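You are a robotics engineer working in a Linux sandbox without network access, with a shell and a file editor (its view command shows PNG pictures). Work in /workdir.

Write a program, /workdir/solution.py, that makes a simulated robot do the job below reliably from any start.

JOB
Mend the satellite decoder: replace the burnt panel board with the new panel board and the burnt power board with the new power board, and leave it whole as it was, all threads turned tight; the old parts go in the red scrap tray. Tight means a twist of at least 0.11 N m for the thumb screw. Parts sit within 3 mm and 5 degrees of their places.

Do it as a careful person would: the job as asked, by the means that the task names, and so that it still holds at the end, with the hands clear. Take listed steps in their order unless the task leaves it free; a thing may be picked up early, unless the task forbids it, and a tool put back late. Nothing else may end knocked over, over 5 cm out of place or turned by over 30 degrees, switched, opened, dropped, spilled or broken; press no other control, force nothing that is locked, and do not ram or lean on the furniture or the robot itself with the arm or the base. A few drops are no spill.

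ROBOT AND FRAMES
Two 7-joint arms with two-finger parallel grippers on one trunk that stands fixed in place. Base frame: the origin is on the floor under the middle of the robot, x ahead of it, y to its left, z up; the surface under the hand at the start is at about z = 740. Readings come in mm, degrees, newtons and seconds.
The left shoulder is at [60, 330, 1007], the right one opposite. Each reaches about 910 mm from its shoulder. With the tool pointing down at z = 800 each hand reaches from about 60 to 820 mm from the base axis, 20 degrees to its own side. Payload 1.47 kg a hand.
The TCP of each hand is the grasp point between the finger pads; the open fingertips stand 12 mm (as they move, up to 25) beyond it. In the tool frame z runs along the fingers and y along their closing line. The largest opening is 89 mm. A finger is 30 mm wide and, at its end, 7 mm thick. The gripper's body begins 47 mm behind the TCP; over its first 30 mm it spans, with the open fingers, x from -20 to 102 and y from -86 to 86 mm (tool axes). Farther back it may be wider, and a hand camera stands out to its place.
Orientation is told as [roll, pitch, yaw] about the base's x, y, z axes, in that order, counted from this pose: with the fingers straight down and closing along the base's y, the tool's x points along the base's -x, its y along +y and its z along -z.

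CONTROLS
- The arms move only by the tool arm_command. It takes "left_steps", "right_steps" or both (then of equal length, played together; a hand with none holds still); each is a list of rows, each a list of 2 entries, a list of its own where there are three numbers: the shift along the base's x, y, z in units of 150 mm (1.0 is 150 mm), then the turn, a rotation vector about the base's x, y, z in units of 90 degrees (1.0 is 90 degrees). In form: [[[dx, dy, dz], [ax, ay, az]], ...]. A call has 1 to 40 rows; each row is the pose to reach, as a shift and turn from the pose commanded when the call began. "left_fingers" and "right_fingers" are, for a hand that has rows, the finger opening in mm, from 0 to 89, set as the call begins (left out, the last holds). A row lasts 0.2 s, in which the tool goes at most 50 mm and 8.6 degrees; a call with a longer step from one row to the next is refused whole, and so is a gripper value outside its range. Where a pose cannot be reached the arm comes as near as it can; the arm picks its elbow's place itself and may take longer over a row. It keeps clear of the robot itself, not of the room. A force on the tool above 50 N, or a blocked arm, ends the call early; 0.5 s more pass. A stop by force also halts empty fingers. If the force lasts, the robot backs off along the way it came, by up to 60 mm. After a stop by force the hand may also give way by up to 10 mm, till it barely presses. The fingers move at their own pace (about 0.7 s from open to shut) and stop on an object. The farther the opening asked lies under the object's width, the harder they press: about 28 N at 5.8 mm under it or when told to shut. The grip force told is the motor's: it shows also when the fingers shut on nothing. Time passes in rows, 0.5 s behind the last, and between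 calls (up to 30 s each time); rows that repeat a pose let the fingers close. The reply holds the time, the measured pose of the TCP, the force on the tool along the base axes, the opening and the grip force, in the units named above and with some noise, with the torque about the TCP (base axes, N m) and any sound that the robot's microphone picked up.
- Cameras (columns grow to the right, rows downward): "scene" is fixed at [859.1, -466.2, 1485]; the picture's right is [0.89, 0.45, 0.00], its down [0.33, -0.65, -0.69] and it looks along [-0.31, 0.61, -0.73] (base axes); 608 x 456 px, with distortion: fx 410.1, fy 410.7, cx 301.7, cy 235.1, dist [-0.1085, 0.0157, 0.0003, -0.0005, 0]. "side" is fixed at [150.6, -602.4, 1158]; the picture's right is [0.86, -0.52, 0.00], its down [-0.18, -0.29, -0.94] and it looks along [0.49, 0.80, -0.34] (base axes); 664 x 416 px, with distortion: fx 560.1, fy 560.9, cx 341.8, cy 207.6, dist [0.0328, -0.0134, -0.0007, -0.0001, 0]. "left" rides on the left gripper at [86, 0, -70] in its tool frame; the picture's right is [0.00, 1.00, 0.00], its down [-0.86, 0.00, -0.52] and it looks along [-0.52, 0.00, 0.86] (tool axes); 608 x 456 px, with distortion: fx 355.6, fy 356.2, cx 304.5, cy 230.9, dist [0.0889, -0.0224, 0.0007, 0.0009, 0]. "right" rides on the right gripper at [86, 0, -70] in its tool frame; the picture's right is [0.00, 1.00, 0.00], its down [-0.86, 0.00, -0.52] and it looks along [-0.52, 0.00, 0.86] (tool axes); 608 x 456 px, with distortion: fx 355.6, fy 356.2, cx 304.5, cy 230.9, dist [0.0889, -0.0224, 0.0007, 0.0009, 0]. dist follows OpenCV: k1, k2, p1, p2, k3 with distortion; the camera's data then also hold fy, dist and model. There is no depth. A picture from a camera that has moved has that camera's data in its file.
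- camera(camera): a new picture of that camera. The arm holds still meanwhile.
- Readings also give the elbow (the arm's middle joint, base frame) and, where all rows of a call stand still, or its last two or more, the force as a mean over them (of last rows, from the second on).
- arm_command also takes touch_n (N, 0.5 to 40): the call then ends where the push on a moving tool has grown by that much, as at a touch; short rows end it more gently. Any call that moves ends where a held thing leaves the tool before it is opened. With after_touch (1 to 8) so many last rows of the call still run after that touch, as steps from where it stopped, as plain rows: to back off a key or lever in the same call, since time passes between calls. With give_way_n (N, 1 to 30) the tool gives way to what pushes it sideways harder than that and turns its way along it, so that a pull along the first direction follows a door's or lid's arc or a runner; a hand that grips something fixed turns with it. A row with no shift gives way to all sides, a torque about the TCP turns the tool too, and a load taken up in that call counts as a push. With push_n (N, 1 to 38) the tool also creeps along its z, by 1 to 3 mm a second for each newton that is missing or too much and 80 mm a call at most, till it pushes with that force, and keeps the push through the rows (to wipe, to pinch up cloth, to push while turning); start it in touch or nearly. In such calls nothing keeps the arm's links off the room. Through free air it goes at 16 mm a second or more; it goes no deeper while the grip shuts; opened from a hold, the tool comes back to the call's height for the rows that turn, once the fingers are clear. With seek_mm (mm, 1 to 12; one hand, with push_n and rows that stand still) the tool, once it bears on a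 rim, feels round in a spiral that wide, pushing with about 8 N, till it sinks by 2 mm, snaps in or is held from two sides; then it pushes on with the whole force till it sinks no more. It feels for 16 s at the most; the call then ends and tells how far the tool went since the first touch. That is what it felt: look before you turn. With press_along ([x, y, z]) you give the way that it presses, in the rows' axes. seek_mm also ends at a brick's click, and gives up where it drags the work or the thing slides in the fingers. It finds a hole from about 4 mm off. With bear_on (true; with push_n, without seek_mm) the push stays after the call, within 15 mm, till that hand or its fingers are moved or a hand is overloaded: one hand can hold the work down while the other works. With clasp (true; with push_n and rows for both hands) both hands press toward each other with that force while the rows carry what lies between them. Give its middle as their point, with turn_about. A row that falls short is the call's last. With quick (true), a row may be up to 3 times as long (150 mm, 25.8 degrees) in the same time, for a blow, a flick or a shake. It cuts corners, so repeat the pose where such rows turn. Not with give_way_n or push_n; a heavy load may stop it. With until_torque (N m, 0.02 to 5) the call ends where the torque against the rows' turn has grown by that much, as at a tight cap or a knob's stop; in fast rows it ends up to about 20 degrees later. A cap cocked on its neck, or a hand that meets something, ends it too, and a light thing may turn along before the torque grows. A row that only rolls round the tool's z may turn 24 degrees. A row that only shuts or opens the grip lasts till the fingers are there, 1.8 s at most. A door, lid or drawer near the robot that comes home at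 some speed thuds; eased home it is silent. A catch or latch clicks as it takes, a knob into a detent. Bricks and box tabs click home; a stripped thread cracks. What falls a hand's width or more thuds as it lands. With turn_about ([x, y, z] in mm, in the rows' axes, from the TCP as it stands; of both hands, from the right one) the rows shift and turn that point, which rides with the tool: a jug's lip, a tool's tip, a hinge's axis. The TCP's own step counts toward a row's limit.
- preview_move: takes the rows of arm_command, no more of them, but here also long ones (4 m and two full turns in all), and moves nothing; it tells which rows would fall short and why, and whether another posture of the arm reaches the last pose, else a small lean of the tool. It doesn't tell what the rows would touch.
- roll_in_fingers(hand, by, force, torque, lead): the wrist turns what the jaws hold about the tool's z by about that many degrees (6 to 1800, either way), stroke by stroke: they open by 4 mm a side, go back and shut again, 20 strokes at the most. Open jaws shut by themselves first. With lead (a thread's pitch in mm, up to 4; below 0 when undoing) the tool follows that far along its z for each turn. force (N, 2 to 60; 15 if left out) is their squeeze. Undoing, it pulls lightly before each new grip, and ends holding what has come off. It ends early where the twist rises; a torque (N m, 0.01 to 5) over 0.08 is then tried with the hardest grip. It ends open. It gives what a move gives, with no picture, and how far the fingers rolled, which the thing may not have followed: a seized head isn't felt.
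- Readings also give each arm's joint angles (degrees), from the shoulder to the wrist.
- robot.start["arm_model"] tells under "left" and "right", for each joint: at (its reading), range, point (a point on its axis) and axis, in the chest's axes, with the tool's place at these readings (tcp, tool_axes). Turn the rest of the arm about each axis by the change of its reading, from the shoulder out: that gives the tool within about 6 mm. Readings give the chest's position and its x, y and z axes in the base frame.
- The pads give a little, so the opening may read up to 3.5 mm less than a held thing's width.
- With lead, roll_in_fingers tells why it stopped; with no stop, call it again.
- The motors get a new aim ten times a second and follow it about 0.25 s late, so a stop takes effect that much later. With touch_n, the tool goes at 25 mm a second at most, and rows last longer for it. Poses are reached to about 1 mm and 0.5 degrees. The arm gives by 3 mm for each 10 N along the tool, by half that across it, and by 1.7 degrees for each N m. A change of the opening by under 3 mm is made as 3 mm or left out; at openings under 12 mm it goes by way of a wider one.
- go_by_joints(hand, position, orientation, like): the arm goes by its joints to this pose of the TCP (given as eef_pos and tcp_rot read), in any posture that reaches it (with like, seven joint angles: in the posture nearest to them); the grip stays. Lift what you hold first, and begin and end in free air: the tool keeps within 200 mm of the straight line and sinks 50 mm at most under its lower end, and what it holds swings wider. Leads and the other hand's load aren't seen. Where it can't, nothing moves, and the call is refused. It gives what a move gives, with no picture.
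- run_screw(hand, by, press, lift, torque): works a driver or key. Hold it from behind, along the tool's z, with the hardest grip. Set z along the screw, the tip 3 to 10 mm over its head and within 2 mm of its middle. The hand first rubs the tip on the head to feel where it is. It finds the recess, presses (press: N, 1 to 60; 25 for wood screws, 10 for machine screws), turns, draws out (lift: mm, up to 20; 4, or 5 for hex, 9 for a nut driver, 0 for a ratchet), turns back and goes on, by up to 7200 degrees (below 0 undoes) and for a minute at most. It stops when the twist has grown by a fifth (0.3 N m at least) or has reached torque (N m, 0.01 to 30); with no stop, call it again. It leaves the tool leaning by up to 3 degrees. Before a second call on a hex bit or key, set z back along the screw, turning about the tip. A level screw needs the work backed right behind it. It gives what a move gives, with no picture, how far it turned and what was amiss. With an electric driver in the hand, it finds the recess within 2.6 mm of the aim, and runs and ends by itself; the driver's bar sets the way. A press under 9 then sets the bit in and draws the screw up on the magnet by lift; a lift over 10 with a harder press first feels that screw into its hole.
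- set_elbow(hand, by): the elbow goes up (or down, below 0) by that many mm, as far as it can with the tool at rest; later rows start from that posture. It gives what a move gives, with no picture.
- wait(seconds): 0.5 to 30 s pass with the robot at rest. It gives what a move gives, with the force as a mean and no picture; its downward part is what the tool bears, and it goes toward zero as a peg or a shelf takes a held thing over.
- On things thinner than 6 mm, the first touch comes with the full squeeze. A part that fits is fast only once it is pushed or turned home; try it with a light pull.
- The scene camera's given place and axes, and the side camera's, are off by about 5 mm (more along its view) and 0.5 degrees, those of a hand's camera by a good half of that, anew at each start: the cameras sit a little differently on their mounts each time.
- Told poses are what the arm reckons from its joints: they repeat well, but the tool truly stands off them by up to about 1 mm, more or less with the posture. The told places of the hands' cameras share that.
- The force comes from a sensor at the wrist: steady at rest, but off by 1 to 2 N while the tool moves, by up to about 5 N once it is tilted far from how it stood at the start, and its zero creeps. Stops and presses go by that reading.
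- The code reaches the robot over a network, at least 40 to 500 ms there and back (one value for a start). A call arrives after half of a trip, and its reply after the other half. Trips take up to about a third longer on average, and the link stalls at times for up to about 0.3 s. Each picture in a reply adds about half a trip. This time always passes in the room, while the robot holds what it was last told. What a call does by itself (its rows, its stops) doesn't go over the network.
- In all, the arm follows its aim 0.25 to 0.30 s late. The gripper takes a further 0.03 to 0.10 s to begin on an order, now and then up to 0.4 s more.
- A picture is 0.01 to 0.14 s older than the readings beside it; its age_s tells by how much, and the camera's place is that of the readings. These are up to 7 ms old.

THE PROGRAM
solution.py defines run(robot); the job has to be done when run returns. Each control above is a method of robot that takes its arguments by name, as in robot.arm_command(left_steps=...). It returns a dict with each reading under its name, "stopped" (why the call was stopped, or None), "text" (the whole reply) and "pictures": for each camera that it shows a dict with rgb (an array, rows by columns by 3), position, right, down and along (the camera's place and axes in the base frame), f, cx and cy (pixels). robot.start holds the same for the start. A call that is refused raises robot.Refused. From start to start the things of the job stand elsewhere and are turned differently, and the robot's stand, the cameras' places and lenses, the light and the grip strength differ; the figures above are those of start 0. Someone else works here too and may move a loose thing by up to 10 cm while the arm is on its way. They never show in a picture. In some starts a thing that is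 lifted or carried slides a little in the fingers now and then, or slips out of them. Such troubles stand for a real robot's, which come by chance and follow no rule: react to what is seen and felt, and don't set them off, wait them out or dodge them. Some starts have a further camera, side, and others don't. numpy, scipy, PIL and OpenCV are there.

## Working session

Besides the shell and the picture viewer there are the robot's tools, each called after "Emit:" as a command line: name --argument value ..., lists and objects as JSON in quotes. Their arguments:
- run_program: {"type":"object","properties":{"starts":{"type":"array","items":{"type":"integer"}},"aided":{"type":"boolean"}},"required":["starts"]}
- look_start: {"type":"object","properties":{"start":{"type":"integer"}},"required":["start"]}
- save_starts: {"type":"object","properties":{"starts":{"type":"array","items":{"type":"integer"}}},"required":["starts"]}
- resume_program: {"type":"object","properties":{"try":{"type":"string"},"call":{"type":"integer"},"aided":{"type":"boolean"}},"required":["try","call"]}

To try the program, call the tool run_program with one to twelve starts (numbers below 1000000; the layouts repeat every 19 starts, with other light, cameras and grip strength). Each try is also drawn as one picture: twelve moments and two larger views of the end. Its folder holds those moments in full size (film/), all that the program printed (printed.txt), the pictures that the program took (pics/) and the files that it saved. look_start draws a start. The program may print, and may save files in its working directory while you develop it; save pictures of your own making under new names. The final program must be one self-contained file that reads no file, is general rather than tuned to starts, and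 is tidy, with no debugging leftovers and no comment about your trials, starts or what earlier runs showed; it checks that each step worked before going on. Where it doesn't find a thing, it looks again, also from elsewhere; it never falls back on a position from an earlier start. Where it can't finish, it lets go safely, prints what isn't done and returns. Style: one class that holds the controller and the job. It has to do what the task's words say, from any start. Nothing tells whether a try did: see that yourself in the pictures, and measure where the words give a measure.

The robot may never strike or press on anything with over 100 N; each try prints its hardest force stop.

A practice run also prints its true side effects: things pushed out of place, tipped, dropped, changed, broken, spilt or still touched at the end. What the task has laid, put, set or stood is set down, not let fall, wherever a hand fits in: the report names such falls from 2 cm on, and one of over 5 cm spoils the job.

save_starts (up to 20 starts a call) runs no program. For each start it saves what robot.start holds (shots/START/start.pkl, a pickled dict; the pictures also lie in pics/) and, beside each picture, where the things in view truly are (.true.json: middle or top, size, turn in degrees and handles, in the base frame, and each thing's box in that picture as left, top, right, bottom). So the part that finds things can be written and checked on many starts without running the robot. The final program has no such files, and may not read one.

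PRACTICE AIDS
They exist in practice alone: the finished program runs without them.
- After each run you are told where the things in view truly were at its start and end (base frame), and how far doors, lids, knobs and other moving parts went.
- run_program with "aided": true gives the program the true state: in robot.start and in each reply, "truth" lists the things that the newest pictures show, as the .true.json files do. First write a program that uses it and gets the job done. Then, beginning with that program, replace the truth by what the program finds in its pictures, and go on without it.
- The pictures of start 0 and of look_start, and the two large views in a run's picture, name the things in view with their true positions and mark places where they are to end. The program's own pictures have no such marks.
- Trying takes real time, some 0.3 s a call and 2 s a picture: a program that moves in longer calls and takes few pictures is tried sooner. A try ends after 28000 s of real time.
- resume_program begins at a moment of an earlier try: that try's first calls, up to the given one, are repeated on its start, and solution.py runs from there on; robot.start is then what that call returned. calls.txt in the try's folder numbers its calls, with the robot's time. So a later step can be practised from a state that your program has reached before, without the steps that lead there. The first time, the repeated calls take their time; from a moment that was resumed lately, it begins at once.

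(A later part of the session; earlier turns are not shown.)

```bash
cd /workdir && cat src/c_arm.py && sed -n 1,420p src/d_job.py
```

```text
# ---------------------------------------------------------------- the arms

def arm_of(start, hand):
    told = start["arm_model"][hand]
    chest, tool = shift(*start["chest position"]), shift(*told["tcp"])
    chest[:3, :3] = Rotation.from_matrix(np.transpose(start["chest axes"])).as_matrix()
    tool[:3, :3] = Rotation.from_matrix(np.transpose(told["tool_axes"])).as_matrix()
    return SimpleNamespace(points=apply(chest, told["point"]), axes=unit(apply(axes_of(chest), told["axis"])),
                           angles=np.array(told["at"]), ends=np.array(told["range"]), tool=chest @ tool)


def forward(arm, angles):
    """The tool's pose at these joint angles, and a point and the direction of each joint's axis."""
    pose, points, axes = np.eye(4), [], []
    for point, axis, angle in zip(arm.points, arm.axes, angles - arm.angles):
        points.append(apply(pose, point))
        axes.append(pose[:3, :3] @ axis)
        joint = turn(*axis * angle)
        joint[:3, 3] = point - apply(joint, point)
        pose = pose @ joint
    return pose @ arm.tool, np.array(points), np.array(axes)


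def bearing_of(arm, point):
    return np.degrees(np.arctan2(*(point - arm.points[0])[1::-1]))


def posture(arm, goal):
    """Joint angles, elbow up, that reach a pose of the tool; None where there are none."""
    bearing = bearing_of(arm, goal[:3, 3]) * arm.axes[0, 2]
    for swivel in (0, 25, -25):
        angles = np.array([bearing, 10, swivel, 90, 0, 80, 0], float)
        pose, _, axes = forward(arm, angles)
        angles[6] = turn_of(goal @ inverse(pose)) @ axes[6]
        for _ in range(20):
            pose, points, axes = forward(arm, angles)
            miss = np.r_[(goal - pose)[:3, 3] / 300, np.radians(turn_of(goal @ inverse(pose)))]
            if length(miss) < 1e-3:
                break
            rates = np.c_[np.cross(axes, pose[:3, 3] - points) / 300, axes].T * (1, 1, 0, 1, 1, 1, 1)
            change = np.degrees(np.linalg.solve(rates.T @ rates + 1e-4 * np.eye(7), rates.T @ miss))
            angles = wrap(angles + change * min(1, 25 / np.abs(change).max()))
        else:
            return None
        if leeway(arm, angles) > 3:
            return angles
    return None


def leeway(arm, angles):
    """By how many degrees a posture stays off the joints' ends and off the stretched elbow."""
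    return min((angles - arm.ends[:, 0]).min(), (arm.ends[:, 1] - angles).min(), angles[3] - 15)


def twist(arm, a, b):
    """About how far the tool turns about the vertical on its way from one posture to another."""
    return (b - a) @ forward(arm, (a + b) / 2)[2][:, 2]


# ---------------------------------------------------------------- the job

HOVER = TABLE + 150  # an empty hand moves freely above this height
CLEAR = 26  # a carried thing passes over small things at this height above the table
BENCH = on_table(450, -20, -90)  # where both hands can work on the decoder
BEHIND = 175  # how far the cover is drawn back to come free of the decoder
# Places of the cover's front edge: aside, back and turned. The cover is hardly wider than the decoder, so
# one of its sides goes on first and is laid against the decoder before the other one follows.
SLIDE_ON = ([(-4, 160, 5)],
            [(-4, 141, 5), (1.5, 141, 5), (2.2, 133, 2), (2.5, 122, 0)],
            [(0, 120, 0), (0, 3, 0)])
STROKE, PITCH = 320, 0.7
TIGHT, FIRM = 0.13, 0.2  # N m: the twist that has to be felt, and the most that a last turn may give
SEEN = 0.65  # the share of a thing's edges that has to show


def sliding(aside, back, yaw):
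    """The cover's pose in the decoder's frame on its way on or off: just clear of the rear wall and the table."""
    up, tilt = np.interp(back, (34, 75, 122), (11, 7.5, 4.2)), np.interp(back, (34, 75), (0, 4))
    return shift(aside, back - 70, up) @ turn(z=yaw) @ turn(x=-tilt) @ shift(y=70)


class Mender:
    """Drives the two arms and does the job. A step that goes wrong raises RuntimeError and is tried again."""

    def __init__(self, robot):
        self.robot, self.reading = robot, robot.start
        self.arms = {hand: arm_of(robot.start, hand) for hand in HANDS}
        self.gains, self.mounts, self.held = {}, {}, {}
        self.sags = dict.fromkeys(HANDS, 0.0)  # how far each hand truly is under its told place
        self.case, self.cover = vented("decoder", DECODER), vented("cover", COVER)
        self.plug, self.screw, self.tray = link_plug(), thumb_screw(), part("scrap tray", TRAY, level=True)
        self.old_panel = panel_board("burnt panel board", "brown", (0, -115), (190, -115))
        self.new_panel = panel_board("new panel board", "green", (-170, -115), (0, -115))
        self.old_power = power_board("burnt power board", "brown", (175, 18))
        self.new_power = power_board("new power board", "yellow", (-185, 18))
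        self.parts = [self.case, self.cover, self.plug, self.tray,
                      self.old_panel, self.new_panel, self.old_power, self.new_power]
        for item in (self.cover, self.plug, self.old_panel, self.old_power):
            item.inside = True
        self.home = self.clutter = None
        self.misses = []  # poses of the tool at which a grip has failed since the last good one
        self.strokes_left = dict.fromkeys(HOLES, 8)

    # ------------------------------------------------------------ moving

    def tool(self, hand):
        pose = shift(*self.reading[hand + "_eef_pos"]) @ shift(z=-self.sags[hand])
        pose[:3, :3] = Rotation.from_euler("xyz", self.reading[hand + "_tcp_rot"], degrees=True).as_matrix()
        return pose @ DOWN

    def angles(self, hand):
        return np.array(self.reading[hand + "_joint angles"])

    def opening(self, hand):
        return self.reading[hand + "_grip_width"]

    def load(self, hand):
        return -self.reading[hand + "_wrist_force"][2]

    def command(self, hand, steps, fingers=None, **options):
        """Play steps (a shift and a rotation vector each); returns why the arm stopped early, if it did."""
        options[hand + "_steps"] = (np.array(steps, float) / [[150], [90]]).tolist()
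        if fingers is not None:
            options[hand + "_fingers"] = fingers
        self.reading = self.robot.arm_command(**options)
        return self.reading["stopped"]

    def follow(self, hand, poses, fingers=None, **options):
        start = self.tool(hand)
        steps = [((pose - start)[:3, 3], turn_of(pose @ inverse(start))) for pose in poses]
        return self.command(hand, steps + steps[-1:], fingers, **options)

    def set_fingers(self, hand, opening):
        self.command(hand, np.zeros((1, 2, 3)), opening)

    def move(self, hand, goal, fingers=None, pace=40):
        stopped = self.follow(hand, poses_between(self.tool(hand), goal, pace), fingers)
        require(not stopped, stopped)

    def feel(self, hand, goal, force, pace=4):
        """Move on till the tool is there or touches something; returns how far it stays off."""
        self.follow(hand, poses_between(self.tool(hand), goal, pace), touch_n=force)
        return length((goal - self.tool(hand))[:3, 3])

    def lower(self, hand, goal, force, beyond=5, pace=2.5):
        """Line up over the goal and sink till the tool bears on something; returns its height over the goal."""
        height = (self.tool(hand) - goal)[2, 3]
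        heights = np.linspace(height, -beyond, int(np.clip((height + beyond) / pace + 2, 2, 39)))
        self.follow(hand, [shift(z=z) @ goal for z in heights[1:]], touch_n=force)
        return (self.tool(hand) - goal)[2, 3]

    def true_up(self, hand, goal):
        """Give the tool the goal's very heading, by rocking it: the arm leaves out a turn that is very small."""
        for _ in range(6):
            if abs(yaw_of(goal @ inverse(self.tool(hand)))) > 0.15:
                over = shift(z=(self.tool(hand) - goal)[2, 3]) @ goal
                self.follow(hand, [over @ turn(x=1.5), over])
        return shift(*goal[:3, 3]) @ axes_of(self.tool(hand))

    def rise(self, hand, height=HOVER):
        if self.tool(hand)[2, 3] < height - 5:
            self.move(hand, at_least(height, self.tool(hand)))

    def swing(self, hand, goal):
        """Go by the joints to a pose, or a little way from it toward an easy one if it is just out of reach."""
        easy = shift(500, 300 * SIDE[hand], goal[2, 3]) @ turn(z=yaw_of(goal @ DOWN)) @ DOWN
        for goal in [goal, *poses_between(goal, easy, 15)[:6]]:
            angles = posture(self.arms[hand], goal)
            if angles is not None:
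                break
        require(angles is not None, f"the {hand} arm cannot reach its goal")
        orientation = Rotation.from_matrix((goal @ DOWN)[:3, :3]).as_euler("xyz", degrees=True)
        self.reading = self.robot.go_by_joints(hand=hand, position=goal[:3, 3].tolist(),
                                               orientation=orientation.tolist(), like=angles.tolist())
        require(not self.reading["stopped"], self.reading["stopped"])

    def travel(self, hand, goal):
        """Go by the joints, well above the table, to a pose up there; higher up if there is no such way."""
        self.rise(hand)
        try:
            self.swing(hand, goal)
        except self.robot.Refused:
            self.rise(hand, HOVER + 70)
            self.swing(hand, goal @ shift(z=-70))
            self.move(hand, goal)

    def park(self, hand):
        goal = sight((450, 370 * SIDE[hand], TABLE), 455, 45 * SIDE[hand], -18)
        if not close(self.tool(hand), goal, 10, 5):
            self.travel(hand, goal)

    def strain(self, hand, *poses):
        """How awkward it is for a hand to take these poses one after the other."""
        arm, cost = self.arms[hand], 0.0
        before, ease = self.angles(hand), 50 if hand in self.held else 120
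        for pose in poses:
            angles = posture(arm, pose)
            if angles is None:
                return np.inf
            camera = apply(pose, (102, 0, -47))
            cost += max(25 - leeway(arm, angles), 0) + (twist(arm, before, angles) / ease) ** 2
            cost += 0.3 * max(length((camera - BENCH[:3, 3])[:2] / (1, 2)) - 220, 0) + max(TABLE + 60 - camera[2], 0)
            before, ease = angles, 50
        return cost

    # ------------------------------------------------------------ looking

    def view(self, hand):
        picture = self.robot.camera(camera=hand)["pictures"][hand]
        if hand not in self.gains:
            self.gains[hand] = white_balance(picture["rgb"])
        view = view_of(picture, self.gains[hand], self.mounts.get(hand, np.eye(4)), self.opening(hand))
        view.eye[2, 3] -= self.sags[hand]
        return view

    def look(self, hand, point, distance, yaws=range(0, 360, 30), leans=(0, 20)):
        """Turn a hand's camera on a point; returns whether the arm can do that."""
        goals = [sight(point, distance, yaw, lean) for yaw, lean in product(yaws, leans)]
        costs = [self.strain(hand, goal) + 30 * length(goal[:2, 2]) for goal in goals]
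        if min(costs) == np.inf:
            return False
        self.travel(hand, goals[np.argmin(costs)])
        if hand not in self.held and self.opening(hand) < 80:
            self.set_fingers(hand, 89)
        return True

    def survey(self, ahead=450):
        """Pictures of the whole table; notes where it is not bare."""
        views = []
        for hand in HANDS:
            self.park(OTHER[hand])
            self.look(hand, (ahead, 110 * SIDE[hand], TABLE), 455, [10 * SIDE[hand]], [-21])
            views.append(self.view(hand))
            self.park(hand)
            views.append(self.view(hand))
        self.clutter = np.max([plan([view], "table", 0) for view in views], 0) <= 0
        return views

    def where(self, item):
        return self.case.pose @ item.seat if item.inside else item.pose

    def others(self, item):
        """The other things that are known to lie about."""
        return [other for other in self.parts
                if other is not item and other.pose is not None and not other.inside and other.grip is None]

    def candidates(self, views, item):
        alike = [area(other.shape, other.pose) for other in self.others(item)
                 if other.shape.paint[0] == item.shape.paint[0]]
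        return candidates(views, item, np.any(alike, 0))

    def scenery(self, item, pose):
        """Models of the other things that are near an item at this pose."""
        near = area(item.shape, pose, 110)
        return [model(other.shape, other.pose) for other in self.others(item)
                if (near & area(other.shape, other.pose)).any()]

    def hints(self, item):
        """Where to look for a thing: where it was last, then wherever the table shows its like."""
        if item.pose is not None:
            yield floating(item, item.pose, 0)
        for ahead in (450, 380):
            yield from self.candidates(self.survey(ahead), item)[:3]

    def at_decoder(self, item, pose):
        return (area(item.shape, pose, 15) & area(self.case.shape, self.case.pose)).any()

    def in_place(self, item):
        off = inverse(self.case.pose @ item.seat) @ item.pose
        if item is self.cover:
            off[0, 3] /= 4  # its sides leave it no play, but hide the decoder's own
        return close(off, np.eye(4), 3.2, 4)

    def inspect(self, hand, item, pose):
        """Look closely for a thing near this pose, from all round if it may not lie flat; is it there?"""
        small = item.shape.high.max() < 90
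        for _ in range(3):
            aim, distance = middle_of(item, pose), 235 if small else 330
            fallen = item.paint == "brown" or (item.in_hand is not None and small)
            plain = item.level or not (fallen or self.at_decoder(item, pose))
            sides = [range(0, 360, 30)] if plain else [(yaw - 15, yaw + 15) for yaw in (0, 120, 240)]
            views = [self.view(hand) for yaws in sides if self.look(hand, aim, distance, yaws)]
            if not views:
                break
            poses, scenery = [pose] if plain else [pose, self.case.pose @ item.seat], self.scenery(item, pose)
            if fallen and len(views) > 1:
                thing = (recognise_plug if item is self.plug else recognise_fallen)(views, item, poses, scenery)
            else:
                thing = recognise(views, item, poses + self.candidates(views[:1], item)[:4], scenery)
            if thing.score < SEEN:
                break
            pose = thing.pose
            if length(middle_of(item, pose) - aim) < 50:
                item.pose, item.view = pose, views[-1]
                return True
        return False

    def find(self, hand, item):
        """Make sure that a thing's pose is known from a close look."""
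        item = self.case if item.inside else item
        if item.view is None:
            require(any(self.inspect(hand, item, pose) for pose in self.hints(item)),
                    f"the {item.name} is nowhere to be seen")
            if item is not self.case and self.in_place(item):
                self.set_inside(item, item is not self.plug)

    def confirm(self, hand, item):
        """Check from where the hand is that a thing still lies where it was found, and refine its pose."""
        item = self.case if item.inside else item
        view, thing, scenery = self.view(hand), model(item.shape, item.pose, LOOSE), self.scenery(item, item.pose)
        if not item.level:
            fit([view, item.view], [thing, *scenery], REACHES[2:])
        thing.slack = NUDGED
        fit([view], [thing, *scenery])
        require(thing.score > (0.5 if item.paint == "brown" else SEEN), f"the {item.name} is not where it was")
        item.pose = thing.pose

    def calibrate(self, hand):
        """Find a hand's true height by touching the decoder, and its camera's true place by looking from all round."""
        if hand in self.mounts:
            return
        self.park(OTHER[hand])
        self.find(hand, self.case)
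        standing = on_table(*self.case.pose[:2, 3], yaw_of(self.case.pose))
        views, bearing = [], bearing_of(self.arms[hand], standing[:3, 3])
        touch = on_table(*standing[:2, 3], bearing + 180) @ shift(z=VENT_TOP + TIP) @ DOWN
        self.travel(hand, at_least(HOVER, touch))
        self.move(hand, shift(z=12) @ touch, 0, pace=12)
        sag = self.lower(hand, touch, 3, beyond=9, pace=1)
        require(abs(sag) < 6, "the decoder is not under the fingers")
        self.sags[hand] += sag
        for yaw in bearing + SIDE[hand] * np.array([30, 120, 240, 330]):
            self.look(hand, middle_of(self.case, standing), 300, (yaw - 20, yaw, yaw + 20))
            views.append(self.view(hand))
            views[-1].slack = SAME_ARM
            self.clutter &= plan(views[-1:], "table", 0) <= 0
        thing = model(self.case.shape, standing, FLAT)
        mount = fit(views, [thing], REACHES, MOUNTED)
        require(thing.score > 0.75, "the decoder did not stay in place while it was measured")
        self.mounts[hand], self.case.pose = mount, thing.pose

    def measure(self, hand, item, thing):
        """Measure a part against the decoder in the pictures of both hands."""
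        views = [self.view(hand), self.view(OTHER[hand])]
        views[1].slack = OTHER_ARM
        case, scenery = model(self.case.shape, self.case.pose, KNOWN), self.scenery(self.case, self.case.pose)
        if item is self.cover:
            case, scenery = model(shape(*SHELL), self.case.pose, BRUSHED), []
            fit(views[:1], [thing, model(case.shape, case.pose)], REACHES[2:])
            thing.pose, thing.slack = by_its_slots(views[0], thing.pose), MEASURED
        fit(views, [thing, case, model(gripper(self.opening(hand)), self.tool(hand)), *scenery], REACHES[2:])
        require(case.score > SEEN, "the decoder is not where it was")
        require(thing.score > SEEN, f"the {item.name} is not where it should be")
        self.case.pose, item.pose = case.pose, thing.pose

    def measure_held(self, hand):
        item, tool = self.held[hand], self.tool(hand)
        self.measure(hand, item, model(item.shape, tool @ item.in_hand, PINCHED, tool))
        item.in_hand = inverse(tool) @ item.pose

    # ------------------------------------------------------------ handling

    def set_inside(self, item, inside):
        item.pose, item.inside = self.case.pose @ item.seat, inside
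        hidden = [box for other in self.parts if other.inside for box in repainted(other.shape, "any", other.seat[:3, 3])]
        self.case.shape = DECODER if self.cover.inside else shape(*BASE.boxes, *hidden)
        self.case.paint = "grey" if self.cover.inside else "mixed"

    def has_hold(self, hand):
        return abs(self.opening(hand) - self.held[hand].grip.width) < 1.5 + self.held[hand].grip.width / 20

    def check_hold(self, hand):
        item = self.held[hand]
        item.pose = self.tool(hand) @ item.in_hand
        require(self.has_hold(hand), f"the {hand} hand has no proper hold of the {item.name}")

    def take_hold(self, hand, item, grip):
        self.set_fingers(hand, grip.shut)
        x, _, z = (inverse(self.tool(hand)) @ self.where(item) @ grip.pose)[:3, 3]
        self.held[hand], item.grip, item.in_hand = item, grip, shift(x, 0, z) @ inverse(grip.pose)
        self.check_hold(hand)

    def let_go(self, hand):
        item = self.held.pop(hand)
        item.pose = self.tool(hand) @ item.in_hand
        self.set_fingers(hand, item.grip.opening)
        item.grip = item.view = None
        self.rise(hand)

    def obstacles(self, item):
        return [*self.scenery(item, item.pose), model(STUDS, self.case.pose), model(TOO_LOW, shift(z=TABLE))]

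    def easiest_grip(self, hand, item, goals):
        """The cost and the grip with which a hand best takes a thing to one of these poses."""
        pose, best = self.where(item), (np.inf, None)
        grips = grips_at(item, pose)
        costs = np.array([grip.cost for grip in grips], float)
        if item.view and not item.inside:
            things, covered = self.obstacles(item), (plan([item.view], "table", 4) < 0) & ~area(item.shape, pose, 5)
            for number, grip in enumerate(grips):
                tool = pose @ grip.pose
                costs[number] += covered[area(shape(*gripper(grip.opening + 10).boxes[1::4]), tool)].sum()
                costs[number] += 800 * blocked(gripper(grip.opening), tool, things)
                costs[number] += 120 * sum(length((tool - miss)[:3, 3]) < 12 for miss in self.misses)
        for cost, grip in sorted(zip(costs, grips), key=lambda choice: choice[0]):
            if cost < best[0]:
                cost += min(self.strain(hand, pose @ grip.pose) + 300,  # it can be laid aside and gripped anew
                            *[self.strain(hand, pose @ grip.pose, goal @ grip.pose) for goal in goals])
                best = min(best, (cost, grip), key=lambda choice: choice[0])
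        return best

    def pick(self, hand, item, goals):
        if self.behind_front_plate(item):
            self.tip_back(hand)
            raise RuntimeError(f"the {item.name} had to be tipped away from the front plate")
        grip = self.easiest_grip(hand, item, goals)[1]
        require(grip, f"the {hand} hand cannot grip the {item.name} as it lies")
        goal = self.where(item) @ grip.pose
        self.travel(hand, goal @ shift(z=min((HOVER - goal[2, 3]) / goal[2, 2], -100)))
        if item is not self.screw:
            self.confirm(hand, item)
        goal = self.where(item) @ grip.pose @ shift(z=item.inside * (0, 1.5, -1.5)[len(self.misses) % 3])
        self.misses.append(goal)
        self.move(hand, goal @ shift(z=-45), grip.opening, pace=20)
        if self.feel(hand, goal, 4) > 3:
            if not item.inside and item.shape.boxes[0][0] not in ("grey", "steel"):
                self.draw_out(hand, item, goal)
            raise RuntimeError(f"something is in the way of the fingers at the {item.name}")
        self.take_hold(hand, item, grip)
        self.misses.clear()

    def pick_upright(self, hand, item, goal):
        self.pick(hand, item, [goal])
        require(item.grip.pose[2, 2] < -0.99, f"the {item.name} has to be stood upright and gripped anew")

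    def draw_out(self, hand, item, tool):
        """Drag a thing under the tips of the shut fingers to where they can get round it, unless they can here."""
        things, top = self.obstacles(item), middle_of(item, item.pose) + (0, 0, 5)
        press = shift(*top + (0, 0, 24)) @ turn(z=yaw_of(tool @ DOWN)) @ DOWN

        def hindrance(way):
            pose = way @ item.pose
            grips = [blocked(gripper(grip.opening), pose @ grip.pose, things) for grip in grips_at(item, pose)]
            return (min(grips, default=1) + length(way[:3, 3]) / 100
                    + blocked(item.shape, pose, things) / 2 + blocked(gripper(0), way @ press, things) / 2)

        way = min((shift(*15 * self.case.pose[:2, :2] @ step) for step in product((0, -1, 1), repeat=2)), key=hindrance)
        if way[:3, 3].any():
            self.move(hand, tool @ shift(z=-50))
            self.move(hand, shift(z=45) @ press, 0, pace=8)
            self.lower(hand, press, 3)
            self.follow(hand, poses_between(self.tool(hand), way @ self.tool(hand), 2), push_n=4)

    def behind_front_plate(self, item):
        """Whether a board stands in the decoder with its top edge too near to the front plate for a finger."""
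        corners = apply(inverse(self.case.pose) @ self.where(item), item.shape.corners[0])
        return (np.abs(corners[np.argsort(corners[:, 2])[4:]].mean(0) - (0, -66, 30)) < (50, 8, 10)).all()

    def tip_back(self, hand):
        """Push such a board upright with the shut fingers, then pull its top edge back under their tips."""
        tool = min((self.case.pose @ shift(-22, 15, 24.3) @ turn(z=yaw) @ DOWN for yaw in (90, -90)),
                   key=lambda pose: self.strain(hand, pose))
        path = [shift(*self.case.pose[:3, 1:3] @ place) @ tool for place in (
            (-48, 130), (-48, 50), (-48, 9), (-63, 9), (-60, 9), (-60, 40), (-67, 40), (-67, 30))]
        self.travel(hand, path[0])
        self.move(hand, path[1], 0, pace=15)
        for pose in path[2:]:
            self.feel(hand, pose, 7, pace=2.5)
        self.move(hand, shift(*self.case.pose[:3, 1:3] @ (13, -1.5)) @ self.tool(hand), pace=2)

    def take_out(self, hand):
        """Draw the held part out of the decoder."""
        item = self.held[hand]
        self.move(hand, shift(z=12) @ self.tool(hand), pace=3)
        self.check_hold(hand)
        self.set_inside(item, False)
```

```bash
cd /workdir && sed -n 420,880p src/d_job.py
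```

```text
    def skimming(self, item, pose, margin):
        """The pose at the height at which a carried thing just clears what lies about there."""
        near = area(item.shape, pose, margin)
        tops = [corners_of(other, other.pose)[:, 2].max() - TABLE + 9 for other in self.others(item)
                if (near & area(other.shape, other.pose)).any()]
        return floating(item, pose, max([CLEAR, *tops]))

    def carry(self, hand, pose):
        """Bring what a hand holds over this pose, no higher than it has to go."""
        item, arm, start = self.held[hand], self.arms[hand], self.tool(hand)
        pace = max(length((pose - item.pose)[:3, 3]) / 20, 8)
        path = [self.skimming(item, step @ item.in_hand, pace + 10) @ inverse(item.in_hand)
                for step in (start, *poses_between(start, pose @ inverse(item.in_hand), pace))]
        path[0] = at_least(start[2, 3], path[0])
        path = [at_least(max(other[2, 3] - 25 * abs(n - m) for m, other in enumerate(path)), step)
                for n, step in enumerate(path)]
        angles = posture(arm, path[-1])
        require(angles is not None, f"the {hand} arm cannot bring the {item.name} to its goal")
        if path[0][2, 3] > start[2, 3] + 1:
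            self.move(hand, path[0], pace=15)
        if abs(twist(arm, self.angles(hand), angles)) < 155:
            self.follow(hand, path[1:])
            self.check_hold(hand)
        if not close(self.tool(hand), path[-1], 8, 3):
            self.travel(hand, at_least(HOVER + 20, path[-1]))
            self.move(hand, path[-1])
        self.check_hold(hand)

    def carry_along(self, hand):
        """Take the held part along its route into the decoder or out of it."""
        for place in self.held[hand].route:
            self.carry(hand, self.case.pose @ shift(*place))

    def set_down(self, hand, pose, leeway=5):
        item = self.held[hand]
        goal = pose @ inverse(item.in_hand)
        if self.tool(hand)[2, 3] > goal[2, 3] + 45:
            self.move(hand, shift(z=35) @ goal)
        height = self.lower(hand, goal, max(self.load(hand), 0) + 2.5, beyond=8, pace=4)
        self.check_hold(hand)
        require(height < leeway, f"the {item.name} has come down on something")
        self.let_go(hand)

    def slide_cover(self, hand, places):
        """Move the held cover along the decoder; if the table is bare, too low for a fall to throw its screws out."""
        behind = floating(self.cover, self.case.pose @ shift(y=BEHIND), 0)
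        lowest = 0 if close(behind, self.cover_spot(), 10, 3) else self.skimming(self.cover, behind, 8)[2, 3]
        edge = inverse(self.case.pose) @ self.tool(hand) @ self.cover.in_hand @ shift(y=-70)
        places, path = [(edge[0, 3], edge[1, 3] + 70, yaw_of(edge)), *places], []
        for start, goal in zip(places, places[1:]):
            path += [start, start, *np.linspace(start, goal, int(abs(goal[1] - start[1]) / 12) + 2)]
        self.follow(hand, [at_least(lowest, self.case.pose @ sliding(*place)) @ inverse(self.cover.in_hand)
                           for place in path])
        self.check_hold(hand)

    def carry_cover(self, hand, pose):
        """Slide the held cover off the decoder, as far as it is still on it, and bring it over a pose."""
        place = inverse(self.case.pose) @ self.cover.pose
        if close(place, sliding(0, np.clip(place[1, 3], 0, BEHIND), 0), 18, 8) and abs(place[2, 0]) < 0.05:
            self.slide_cover(hand, [(0, BEHIND, 0)])
        if not close(self.cover.pose, pose, 15, 6):
            self.carry(hand, pose)

    def free_spot(self, hand, item, wanted, margin=45, reach=150, room=None):
        """The pose near the wanted one at which a thing, and any room that it needs, has the table to itself."""
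        taken = ndimage.binary_opening(self.clutter & ~area(DECODER, self.home, 15) & ~area(DECODER, self.case.pose, 15))
        for other in self.others(item):
            taken |= area(other.shape, other.pose)
        away = length(CELLS - wanted[:2, 3], axis=2)
        under, around, beside = (mean_under(taken, body, axes_of(wanted), outer=rim)
                                 for body, rim in ((item.shape, 3), (item.shape, margin), (room or item.shape, 10)))
        awkward = np.maximum(np.abs(length(CELLS - self.arms[hand].points[0, :2], axis=2) - 535) - 165, 0)
        cost = away + 1e5 * under + 4000 * around + 130 * (beside > 0.001) + 5 * awkward
        cell = np.unravel_index(np.where(away < reach, cost, np.inf).argmin(), away.shape)
        return floating(item, wanted if away[cell] < CELL else shift(*CELLS[cell] - wanted[:2, 3]) @ wanted, 0)

    def lay_aside(self, hand):
        """Put the held thing down on a free part of the table, so that it can be taken up afresh."""
        item, tool = self.held[hand], self.tool(hand)
        near = tool[:2, 3] if item is self.case else (440, 260 * SIDE[hand])
        goals = [shift(*near, TABLE + 70) @ turn(z=yaw_of(tool @ DOWN) + yaw) @ item.grip.lean @ DOWN
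                 for yaw in ([0] if item is self.case else range(0, 360, 30))]
        spot = self.free_spot(hand, item, min(goals, key=lambda goal: self.strain(hand, goal)) @ item.in_hand)
        self.carry(hand, spot)
        self.set_down(hand, spot, leeway=np.inf)

    def snap_in(self, hand):
        """Push the held plug home; returns whether it is fast, by its snap or else by a light pull."""
        self.lower(hand, self.tool(hand), 26, beyond=22, pace=1)
        snapped, home = "snap" in self.reading["text"], self.tool(hand)
        if not snapped:
            self.move(hand, shift(z=6) @ home, pace=2)
        return (snapped or self.load(hand) > 2) and self.lower(hand, home, max(self.load(hand), 0) + 4) < 3

    def line_up(self, hand):
        """Bring the held part over its place in the decoder, and the other hand's camera to where it sees that."""
        item, watcher = self.held[hand], OTHER[hand]
        if item is self.cover:
            self.carry_cover(hand, self.case.pose @ shift(y=BEHIND))
            self.look(watcher, apply(self.case.pose, (-100, 60, 30)), 350, [-70, -80], [22])
            for places in SLIDE_ON:
                self.measure_held(hand)
                self.slide_cover(hand, places)
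        else:
            self.carry_along(hand)
            self.carry(hand, self.case.pose @ item.seat)
            self.look(watcher, apply(self.case.pose @ item.seat, (0, 0, 20)), 350,
                      [180 + SIDE[watcher] * yaw for yaw in (45, 60)], [33])
            self.measure_held(hand)

    def seat(self, hand):
        """Put the held part into its place in the decoder, while the other hand watches."""
        item = self.held[hand]
        self.line_up(hand)
        for aside in ((0, 0), (0, 0), (0.8, 0.8), (-0.8, 0.8), (0.8, -0.8), (-0.8, -0.8)):
            self.move(hand, self.case.pose @ shift(z=item.entry + 7) @ item.seat @ inverse(item.in_hand), pace=15)
            self.measure_held(hand)
            goal = self.case.pose @ shift(*aside) @ item.seat @ inverse(item.in_hand)
            if item is self.cover:  # a screw that comes down beside its thread topples out of the cover
                height = self.lower(hand, self.true_up(hand, goal), 3.5, pace=0.5)
            else:
                height = self.lower(hand, goal, 3.5)
            self.check_hold(hand)
            if (height < item.entry + 2 and self.snap_in(hand)) if item is self.plug else height < 2.7:
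                break
            self.move(hand, shift(z=item.entry + 12 - height) @ self.tool(hand), pace=8)
        else:
            raise RuntimeError(f"the {item.name} does not go in")
        self.let_go(hand)
        self.measure(hand, item, model(item.shape, self.case.pose @ item.seat, SETTLED))
        require(self.in_place(item), f"the {item.name} does not sit right")
        self.set_inside(item, True)

    def hand_over(self, giver):
        """Pick up the new panel board and pass it to the other hand, which takes it by its top."""
        item, taker = self.new_panel, OTHER[giver]
        flat, face = abs(item.pose[2, 1]) > 0.9 and item.pose[2, 3] < TABLE + 13, 0 if item.pose[2, 1] > 0 else 180
        poses = [floating(item, on_table(420, 170, yaw) @ turn(x=45) @ turn(z=face), 62) for yaw in range(-60, 61, 15)]
        self.pick(giver, item, poses)
        edges = item.grip
        top = next((grip for grip in item.grips[:6] if ((inverse(edges.pose) @ grip.pose)[0, ::3] < (0, -43)).all()), None)
        require(flat and top, f"the {item.name} has to be laid down and gripped anew")
        self.carry(giver, min(poses, key=lambda pose: self.strain(giver, pose @ edges.pose) + self.strain(
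            taker, pose @ top.pose, self.case.pose @ item.seat @ top.pose)))
        self.set_fingers(taker, 24)
        self.travel(taker, item.pose @ top.pose @ shift(z=-90))
        views = [self.view(taker), self.view(giver)]
        views[1].slack = OTHER_ARM
        thing = model(item.shape, item.pose, np.add(PINCHED, 1), self.tool(giver))
        fit(views, [thing, *[model(gripper(self.opening(hand)), self.tool(hand)) for hand in HANDS]], REACHES[2:])
        require(thing.score > SEEN, f"the {item.name} has shifted in the fingers")
        item.pose = thing.pose
        self.move(taker, item.pose @ top.pose @ shift(z=-20), pace=20)
        require(self.feel(taker, item.pose @ top.pose, 5) < 3, f"the fingers have run into the {item.name}")
        self.set_fingers(taker, top.shut)
        require(abs(self.opening(taker) - top.width) < 1.6, f"the {taker} hand has missed the {item.name}'s edge")
        self.held[taker], item.grip, item.in_hand = self.held.pop(giver), top, inverse(top.pose)
        self.set_fingers(giver, edges.opening)
        self.move(giver, self.tool(giver) @ shift(z=-80))
        self.park(giver)
        self.check_hold(taker)

    # ------------------------------------------------------------ the thumb screws

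    def reach_screw(self, hand, hole, way):
        """Put the open fingers round a screw's head, with the wrist wound up for a stroke."""
        self.park(OTHER[hand])
        self.find(hand, self.case)
        grip = (*hole, SCREW_TOP + 14)
        wound = turn(z=bearing_of(self.arms[hand], apply(self.case.pose, grip)) + 180 - way * STROKE / 2) @ DOWN
        self.travel(hand, shift(*apply(self.case.pose, grip) + (0, 0, 130)) @ wound)
        self.confirm(hand, self.case)
        goal = shift(*apply(self.case.pose, grip)) @ wound
        self.move(hand, shift(z=24) @ goal, 28, pace=30)
        require(self.feel(hand, goal, 4) < 3, "something is in the way of the fingers at the screw")

    def stroke(self, hand, way, fingers, **options):
        """Set the fingers, then turn along the thread: 1 undoes, -1 does up."""
        shares = way * np.clip(np.arange(-3, 15) / 14, 0, 1)
        stopped = self.command(hand, [((0, 0, k * PITCH * STROKE / 360), (0, 0, k * STROKE)) for k in shares],
                               fingers, **options)
        require(options or not stopped, stopped)
        require(fingers or abs(self.opening(hand) - 16) < 3, "the screw's head is not between the fingers")
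        return stopped

    def unscrew(self, hand, hole):
        """Undo a screw and leave it standing in the cover's hole."""
        self.reach_screw(hand, hole, 1)
        if not self.strokes_left[hole]:  # one that has dropped back into its thread needs a turn inward first
            self.stroke(hand, 1, 28)
            self.stroke(hand, -1, 0)
            self.strokes_left[hole] = 2
        while self.strokes_left[hole]:
            self.stroke(hand, 1, 0)
            self.strokes_left[hole] -= 1
            if self.strokes_left[hole]:
                self.stroke(hand, -1, 28)
        self.set_fingers(hand, 28)

    def roll(self, hand, by, torque):
        """Do up a screw with the hardest grip; returns whether the twist has risen to this torque."""
        self.reading = self.robot.roll_in_fingers(hand=hand, by=by, torque=torque, lead=PITCH)
        return "rose to the torque" in self.reading["text"]

    def supports(self):
        """Models of what a stray screw can lie on, besides the table."""
        return [model(shape(*COVER.boxes[:4]), self.case.pose), model(TRAY, self.tray.pose)]

    def spot_screw(self, hand, point):
        """Look straight down for a screw near a point; is it there?"""
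        self.park(OTHER[hand])
        if not self.look(hand, point, 250, leans=[-21]):
            return False
        self.screw.view = self.view(hand)
        self.screw.pose = recognise_screw(self.screw.view, point, self.supports())
        return self.screw.pose is not None

    def in_a_hole(self):
        screw = inverse(self.case.pose) @ self.screw.pose
        return screw[2, 0] > 0.5 and length(screw[:2, 3] - HOLES, axis=1).min() < 6

    def find_screw(self):
        """Search for a screw that has jumped out of the cover; returns the hand that has seen it."""
        taken = [area(item.shape, item.pose, 6) for item in (self.old_panel, self.old_power) if not item.inside]
        for point in islice(glints(self.survey(), self.supports(), np.any(taken, 0)), 5):
            hand = HANDS[int(point[1] < 0)]
            if self.spot_screw(hand, point) and not self.in_a_hole():
                return hand
        return None

    def take_screw(self, hand):
        """Lay the stray screw out on a free part of the table, then take its head from behind."""
        screw, grip = self.screw, self.screw.grips[-1]
        ready = on_table(500, 250 * SIDE[hand], -90 * SIDE[hand])
        spot = self.free_spot(hand, part("room", shape(("any", -130, 30, -60, 60, 0, 1))), ready, 15, 250)
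        spot = floating(screw, spot @ turn(y=-15), 0)  # tip up, so that it cannot come to rest on its tip
        self.pick(hand, screw, [spot])
        require(screw.grip.pose[1, 1] ** 2 > 0.99 > screw.pose[2, 0], "the screw has to be laid down and gripped anew")
        self.carry(hand, spot)
        self.set_down(hand, spot)
        require(self.spot_screw(hand, spot[:3, 3]) and close(screw.pose, spot, 25, 35), "the screw has rolled away")
        goal = screw.pose @ grip.pose
        self.travel(hand, at_least(HOVER, goal))
        self.move(hand, shift(z=30) @ goal, grip.opening, pace=20)
        require(self.feel(hand, goal, 3) < 3, "something is in the way of the fingers at the screw")
        self.take_hold(hand, screw, grip)

    def set_screw_in(self, hand, hole):
        """Turn the held screw upright, feel its tip into a hole of the cover and leave it standing there."""
        goals = [shift(*hole, SCREW_TOP) @ turn(z=yaw) @ turn(y=90) @ inverse(self.screw.in_hand)
                 for yaw in range(0, 360, 45)]
        goal = min(goals, key=lambda goal: self.strain(hand, self.case.pose @ goal) - length(goal[:2, 3]) / 2)
        self.travel(hand, at_least(HOVER + 30, self.case.pose @ goal))
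        self.confirm(hand, self.case)
        heights = []
        for aside in [(0, -8), *sorted(product(np.linspace(-3, 3, 5), repeat=2), key=length)]:
            self.move(hand, self.case.pose @ shift(*aside, 8) @ goal, pace=15)
            heights.append(self.lower(hand, self.case.pose @ shift(*aside) @ goal, 2.5, pace=1))
            self.check_hold(hand)
            if heights[-1] < heights[0] - 1.3:
                return self.let_go(hand)
        raise RuntimeError("the screw does not go into its hole")

    def tighten(self, hole, hand="right"):
        self.find(hand, self.case)
        if not (self.spot_screw(hand, apply(self.case.pose, (*hole, SCREW_TOP))) and self.in_a_hole()):
            finder = self.find_screw()
            if finder:
                self.take_screw(finder)
                self.set_screw_in(finder, hole)
        self.reach_screw(hand, hole, -1)
        for _ in range(9):
            if self.stroke(hand, -1, 0, until_torque=0.08):
                break
            self.stroke(hand, 1, 28)
        require(any(self.roll(hand, 720, TIGHT) for _ in range(3)), "the screw has not come tight")
        self.roll(hand, 60, FIRM)

    # ------------------------------------------------------------ the steps

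    def look_round(self):
        views = self.survey()
        for item in (self.case, self.tray, self.new_panel, self.new_power):
            item.pose = next(iter(self.candidates(views, item)), None)
        require(self.case.pose is not None, "no decoder is to be seen")

    def move_decoder(self, wanted, *leeway):
        hand = min(HANDS, key=lambda hand: self.easiest_grip(hand, self.case, [wanted])[0])
        self.calibrate(hand)
        self.find(hand, self.case)
        if self.home is None:
            self.home = self.case.pose
        goal = self.free_spot(hand, self.case, wanted, *leeway)
        self.pick(hand, self.case, [goal])
        self.carry(hand, goal)
        self.set_down(hand, goal)
        self.find(hand, self.case)
        require(close(self.case.pose, goal, 8, 5), "the decoder does not stand where it was put")

    def fetch_decoder(self):
        self.move_decoder(BENCH, 45, 150, shape(*DECODER.boxes, *repainted(COVER, "any", (0, BEHIND, 0))))

    def return_decoder(self):
        self.survey()
        self.move_decoder(self.home, 0, 40)

    def cover_spot(self):
        return self.free_spot("right", self.cover, self.case.pose @ shift(y=BEHIND), 5, 400)

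    def take_cover_off(self, hand="right"):
        self.park(OTHER[hand])
        self.find(hand, self.cover)
        if self.cover.inside:
            for hole in HOLES:
                self.unscrew(hand, hole)
        self.pick(hand, self.cover, [self.cover_spot()])
        if self.cover.inside:
            start = self.tool(hand)
            self.move(hand, shift(z=8) @ start, pace=3)
            if self.load(hand) > 3.8:
                self.lower(hand, start, 8)
                raise RuntimeError("a screw still holds the cover")
            self.set_inside(self.cover, False)
        self.carry_cover(hand, self.cover_spot())
        self.set_down(hand, self.cover_spot(), leeway=8)
        self.case.view = None

    def pull_plug(self, hand="right"):
        helper = OTHER[hand]
        self.find(hand, self.case)
        self.find(hand, self.plug)
        spot = self.free_spot(hand, self.plug, on_table(490, -240, -90))
        self.pick_upright(hand, self.plug, spot)
        if self.plug.inside:
            press = self.case.pose @ shift(-57, 17, 37.6) @ turn(z=90) @ turn(x=-35) @ DOWN @ shift(z=-24)
            press = min((press, press @ turn(z=180)), key=lambda pose: self.strain(helper, pose))
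            self.travel(helper, press @ shift(z=-100))
            self.move(helper, shift(z=12) @ press, 0, pace=20)
            require(abs(self.lower(helper, press, 5)) < 6, "the decoder is not under the hand that holds it down")
            self.move(helper, shift(z=-6) @ self.tool(helper), pace=2)
            self.take_out(hand)
            self.move(helper, shift(z=30) @ self.tool(helper) @ shift(z=-80))
            self.park(helper)
        self.carry(hand, spot)
        self.set_down(hand, spot)

    def bare_floor(self, view):
        """The cells of the tray's floor on which nothing lies."""
        return area(TRAY_FLOOR, self.tray.pose) & (plan([view], "red", 4) >= 0)

    def scrap(self, item, hand="right"):
        self.park(OTHER[hand])
        self.find(hand, self.tray)
        if item is self.old_power and item.inside and len(self.misses) > 1:  # it may have been pushed off its pins
            self.set_inside(item, False)
        self.find(hand, item)
        pose = self.where(item)
        if (np.abs(middle_of(item, inverse(self.tray.pose) @ pose)) < (85, 55, 25)).all():
            return
        bare = self.bare_floor(self.tray.view)
        lying = turn(z=-yaw_of(pose)) @ shift(*-middle_of(item, pose)) @ pose
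        places = [floating(item, self.tray.pose @ shift(x, y) @ turn(z=yaw) @ lying, 4)
                  for x, y, yaw in product((-50, -20, 20, 50), (-30, 0, 30), range(0, 360, 90))]
        places = [place for place in places
                  if (np.abs(corners_of(item, inverse(self.tray.pose) @ place))[:, :2] < (88, 58)).all()]
        self.pick(hand, item, places)
        if item.inside:
            self.take_out(hand)
            self.carry_along(hand)
        place = min(places, key=lambda place: -400 * bare[area(item.shape, place, 4)].mean()
                    + self.strain(hand, shift(z=5) @ self.skimming(item, place, 30) @ inverse(item.in_hand)))
        self.carry(hand, place)
        view, around = self.view(hand), area(item.shape, place, 40) & bare
        floor = np.insert(CELLS[around], 2, TABLE + 4, 1)
        hidden = cast(view.eye[:3, 3], floor, [model(item.shape, item.pose)])[1] < 1
        require(np.mean(self.bare_floor(view)[around] | hidden) > 0.7, "the tray is not where it was")
        self.set_down(hand, place, leeway=20)
        self.tray.view = None
        self.find(hand, self.tray)
        require(self.bare_floor(self.tray.view).sum() < bare.sum() - 60, f"the {item.name} is not in the tray")

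    def put_in(self, item, hand):
        self.park(OTHER[hand])
        self.find(hand, item)
        if item.inside:
            return
        if not self.at_decoder(item, item.pose):
            if item is self.cover:
                self.case.view = None  # the cover will hide the decoder, so this hand measures it beforehand
            self.find(hand, self.case)
        if item is self.new_panel:
            self.hand_over(hand)
            self.seat(OTHER[hand])
        else:
            self.pick_upright(hand, item, self.case.pose @ item.seat)
            self.seat(hand)

    def clear_hands(self):
        """Put down what the hands hold, draw them back, and take no thing's place for granted any more."""
        for hand in sorted(HANDS, key=lambda hand: hand in self.held):
            item = self.held.get(hand)
            if item is None:
                self.set_fingers(hand, min(self.opening(hand) + 14, 89))
                if self.tool(hand)[2, 3] < HOVER - 5:
                    self.move(hand, self.tool(hand) @ shift(z=-60))
            elif item.inside or not self.has_hold(hand):
                self.let_go(hand)
            elif item is self.cover:
                self.carry_cover(hand, self.cover_spot())
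                self.set_down(hand, self.cover_spot(), leeway=np.inf)
            else:
                self.lay_aside(hand)
            self.park(hand)
        for item in self.parts:
            item.view = None

    def steps(self):
        return [("find the decoder", self.look_round),
                ("bring the decoder within reach of both hands", self.fetch_decoder),
                *[(f"set up the {hand} camera", self.calibrate, hand) for hand in HANDS],
                ("take the cover off", self.take_cover_off),
                ("pull the link plug", self.pull_plug),
                ("put the burnt panel board in the tray", self.scrap, self.old_panel),
                ("fit the new panel board", self.put_in, self.new_panel, "left"),
                ("put the link plug back", self.put_in, self.plug, "right"),
                ("put the burnt power board in the tray", self.scrap, self.old_power),
                ("fit the new power board", self.put_in, self.new_power, "left"),
                ("put the cover back", self.put_in, self.cover, "right"),
                *[(f"tighten thumb screw {number}", self.tighten, hole) for number, hole in enumerate(HOLES, 1)],
                ("put the decoder back where it stood", self.return_decoder),
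                ("draw the hands clear", self.clear_hands)]

    def attempt(self, name, action, *arguments):
        try:
            action(*arguments)
            return True
        except (RuntimeError, ValueError, self.robot.Refused) as trouble:
            print(f"Trying to {name}: {trouble}")
            return False

    def mend(self):
        steps = self.steps()
        for done, step in enumerate(steps):
            for _ in range(12):
                if self.attempt(*step):
                    break
                self.attempt("draw the hands clear", self.clear_hands)
            else:
                print("Not done:", "; ".join(name for name, *_ in steps[done:]))
                return
        print("The decoder is mended.")


def run(robot):
    Mender(robot).mend()
```

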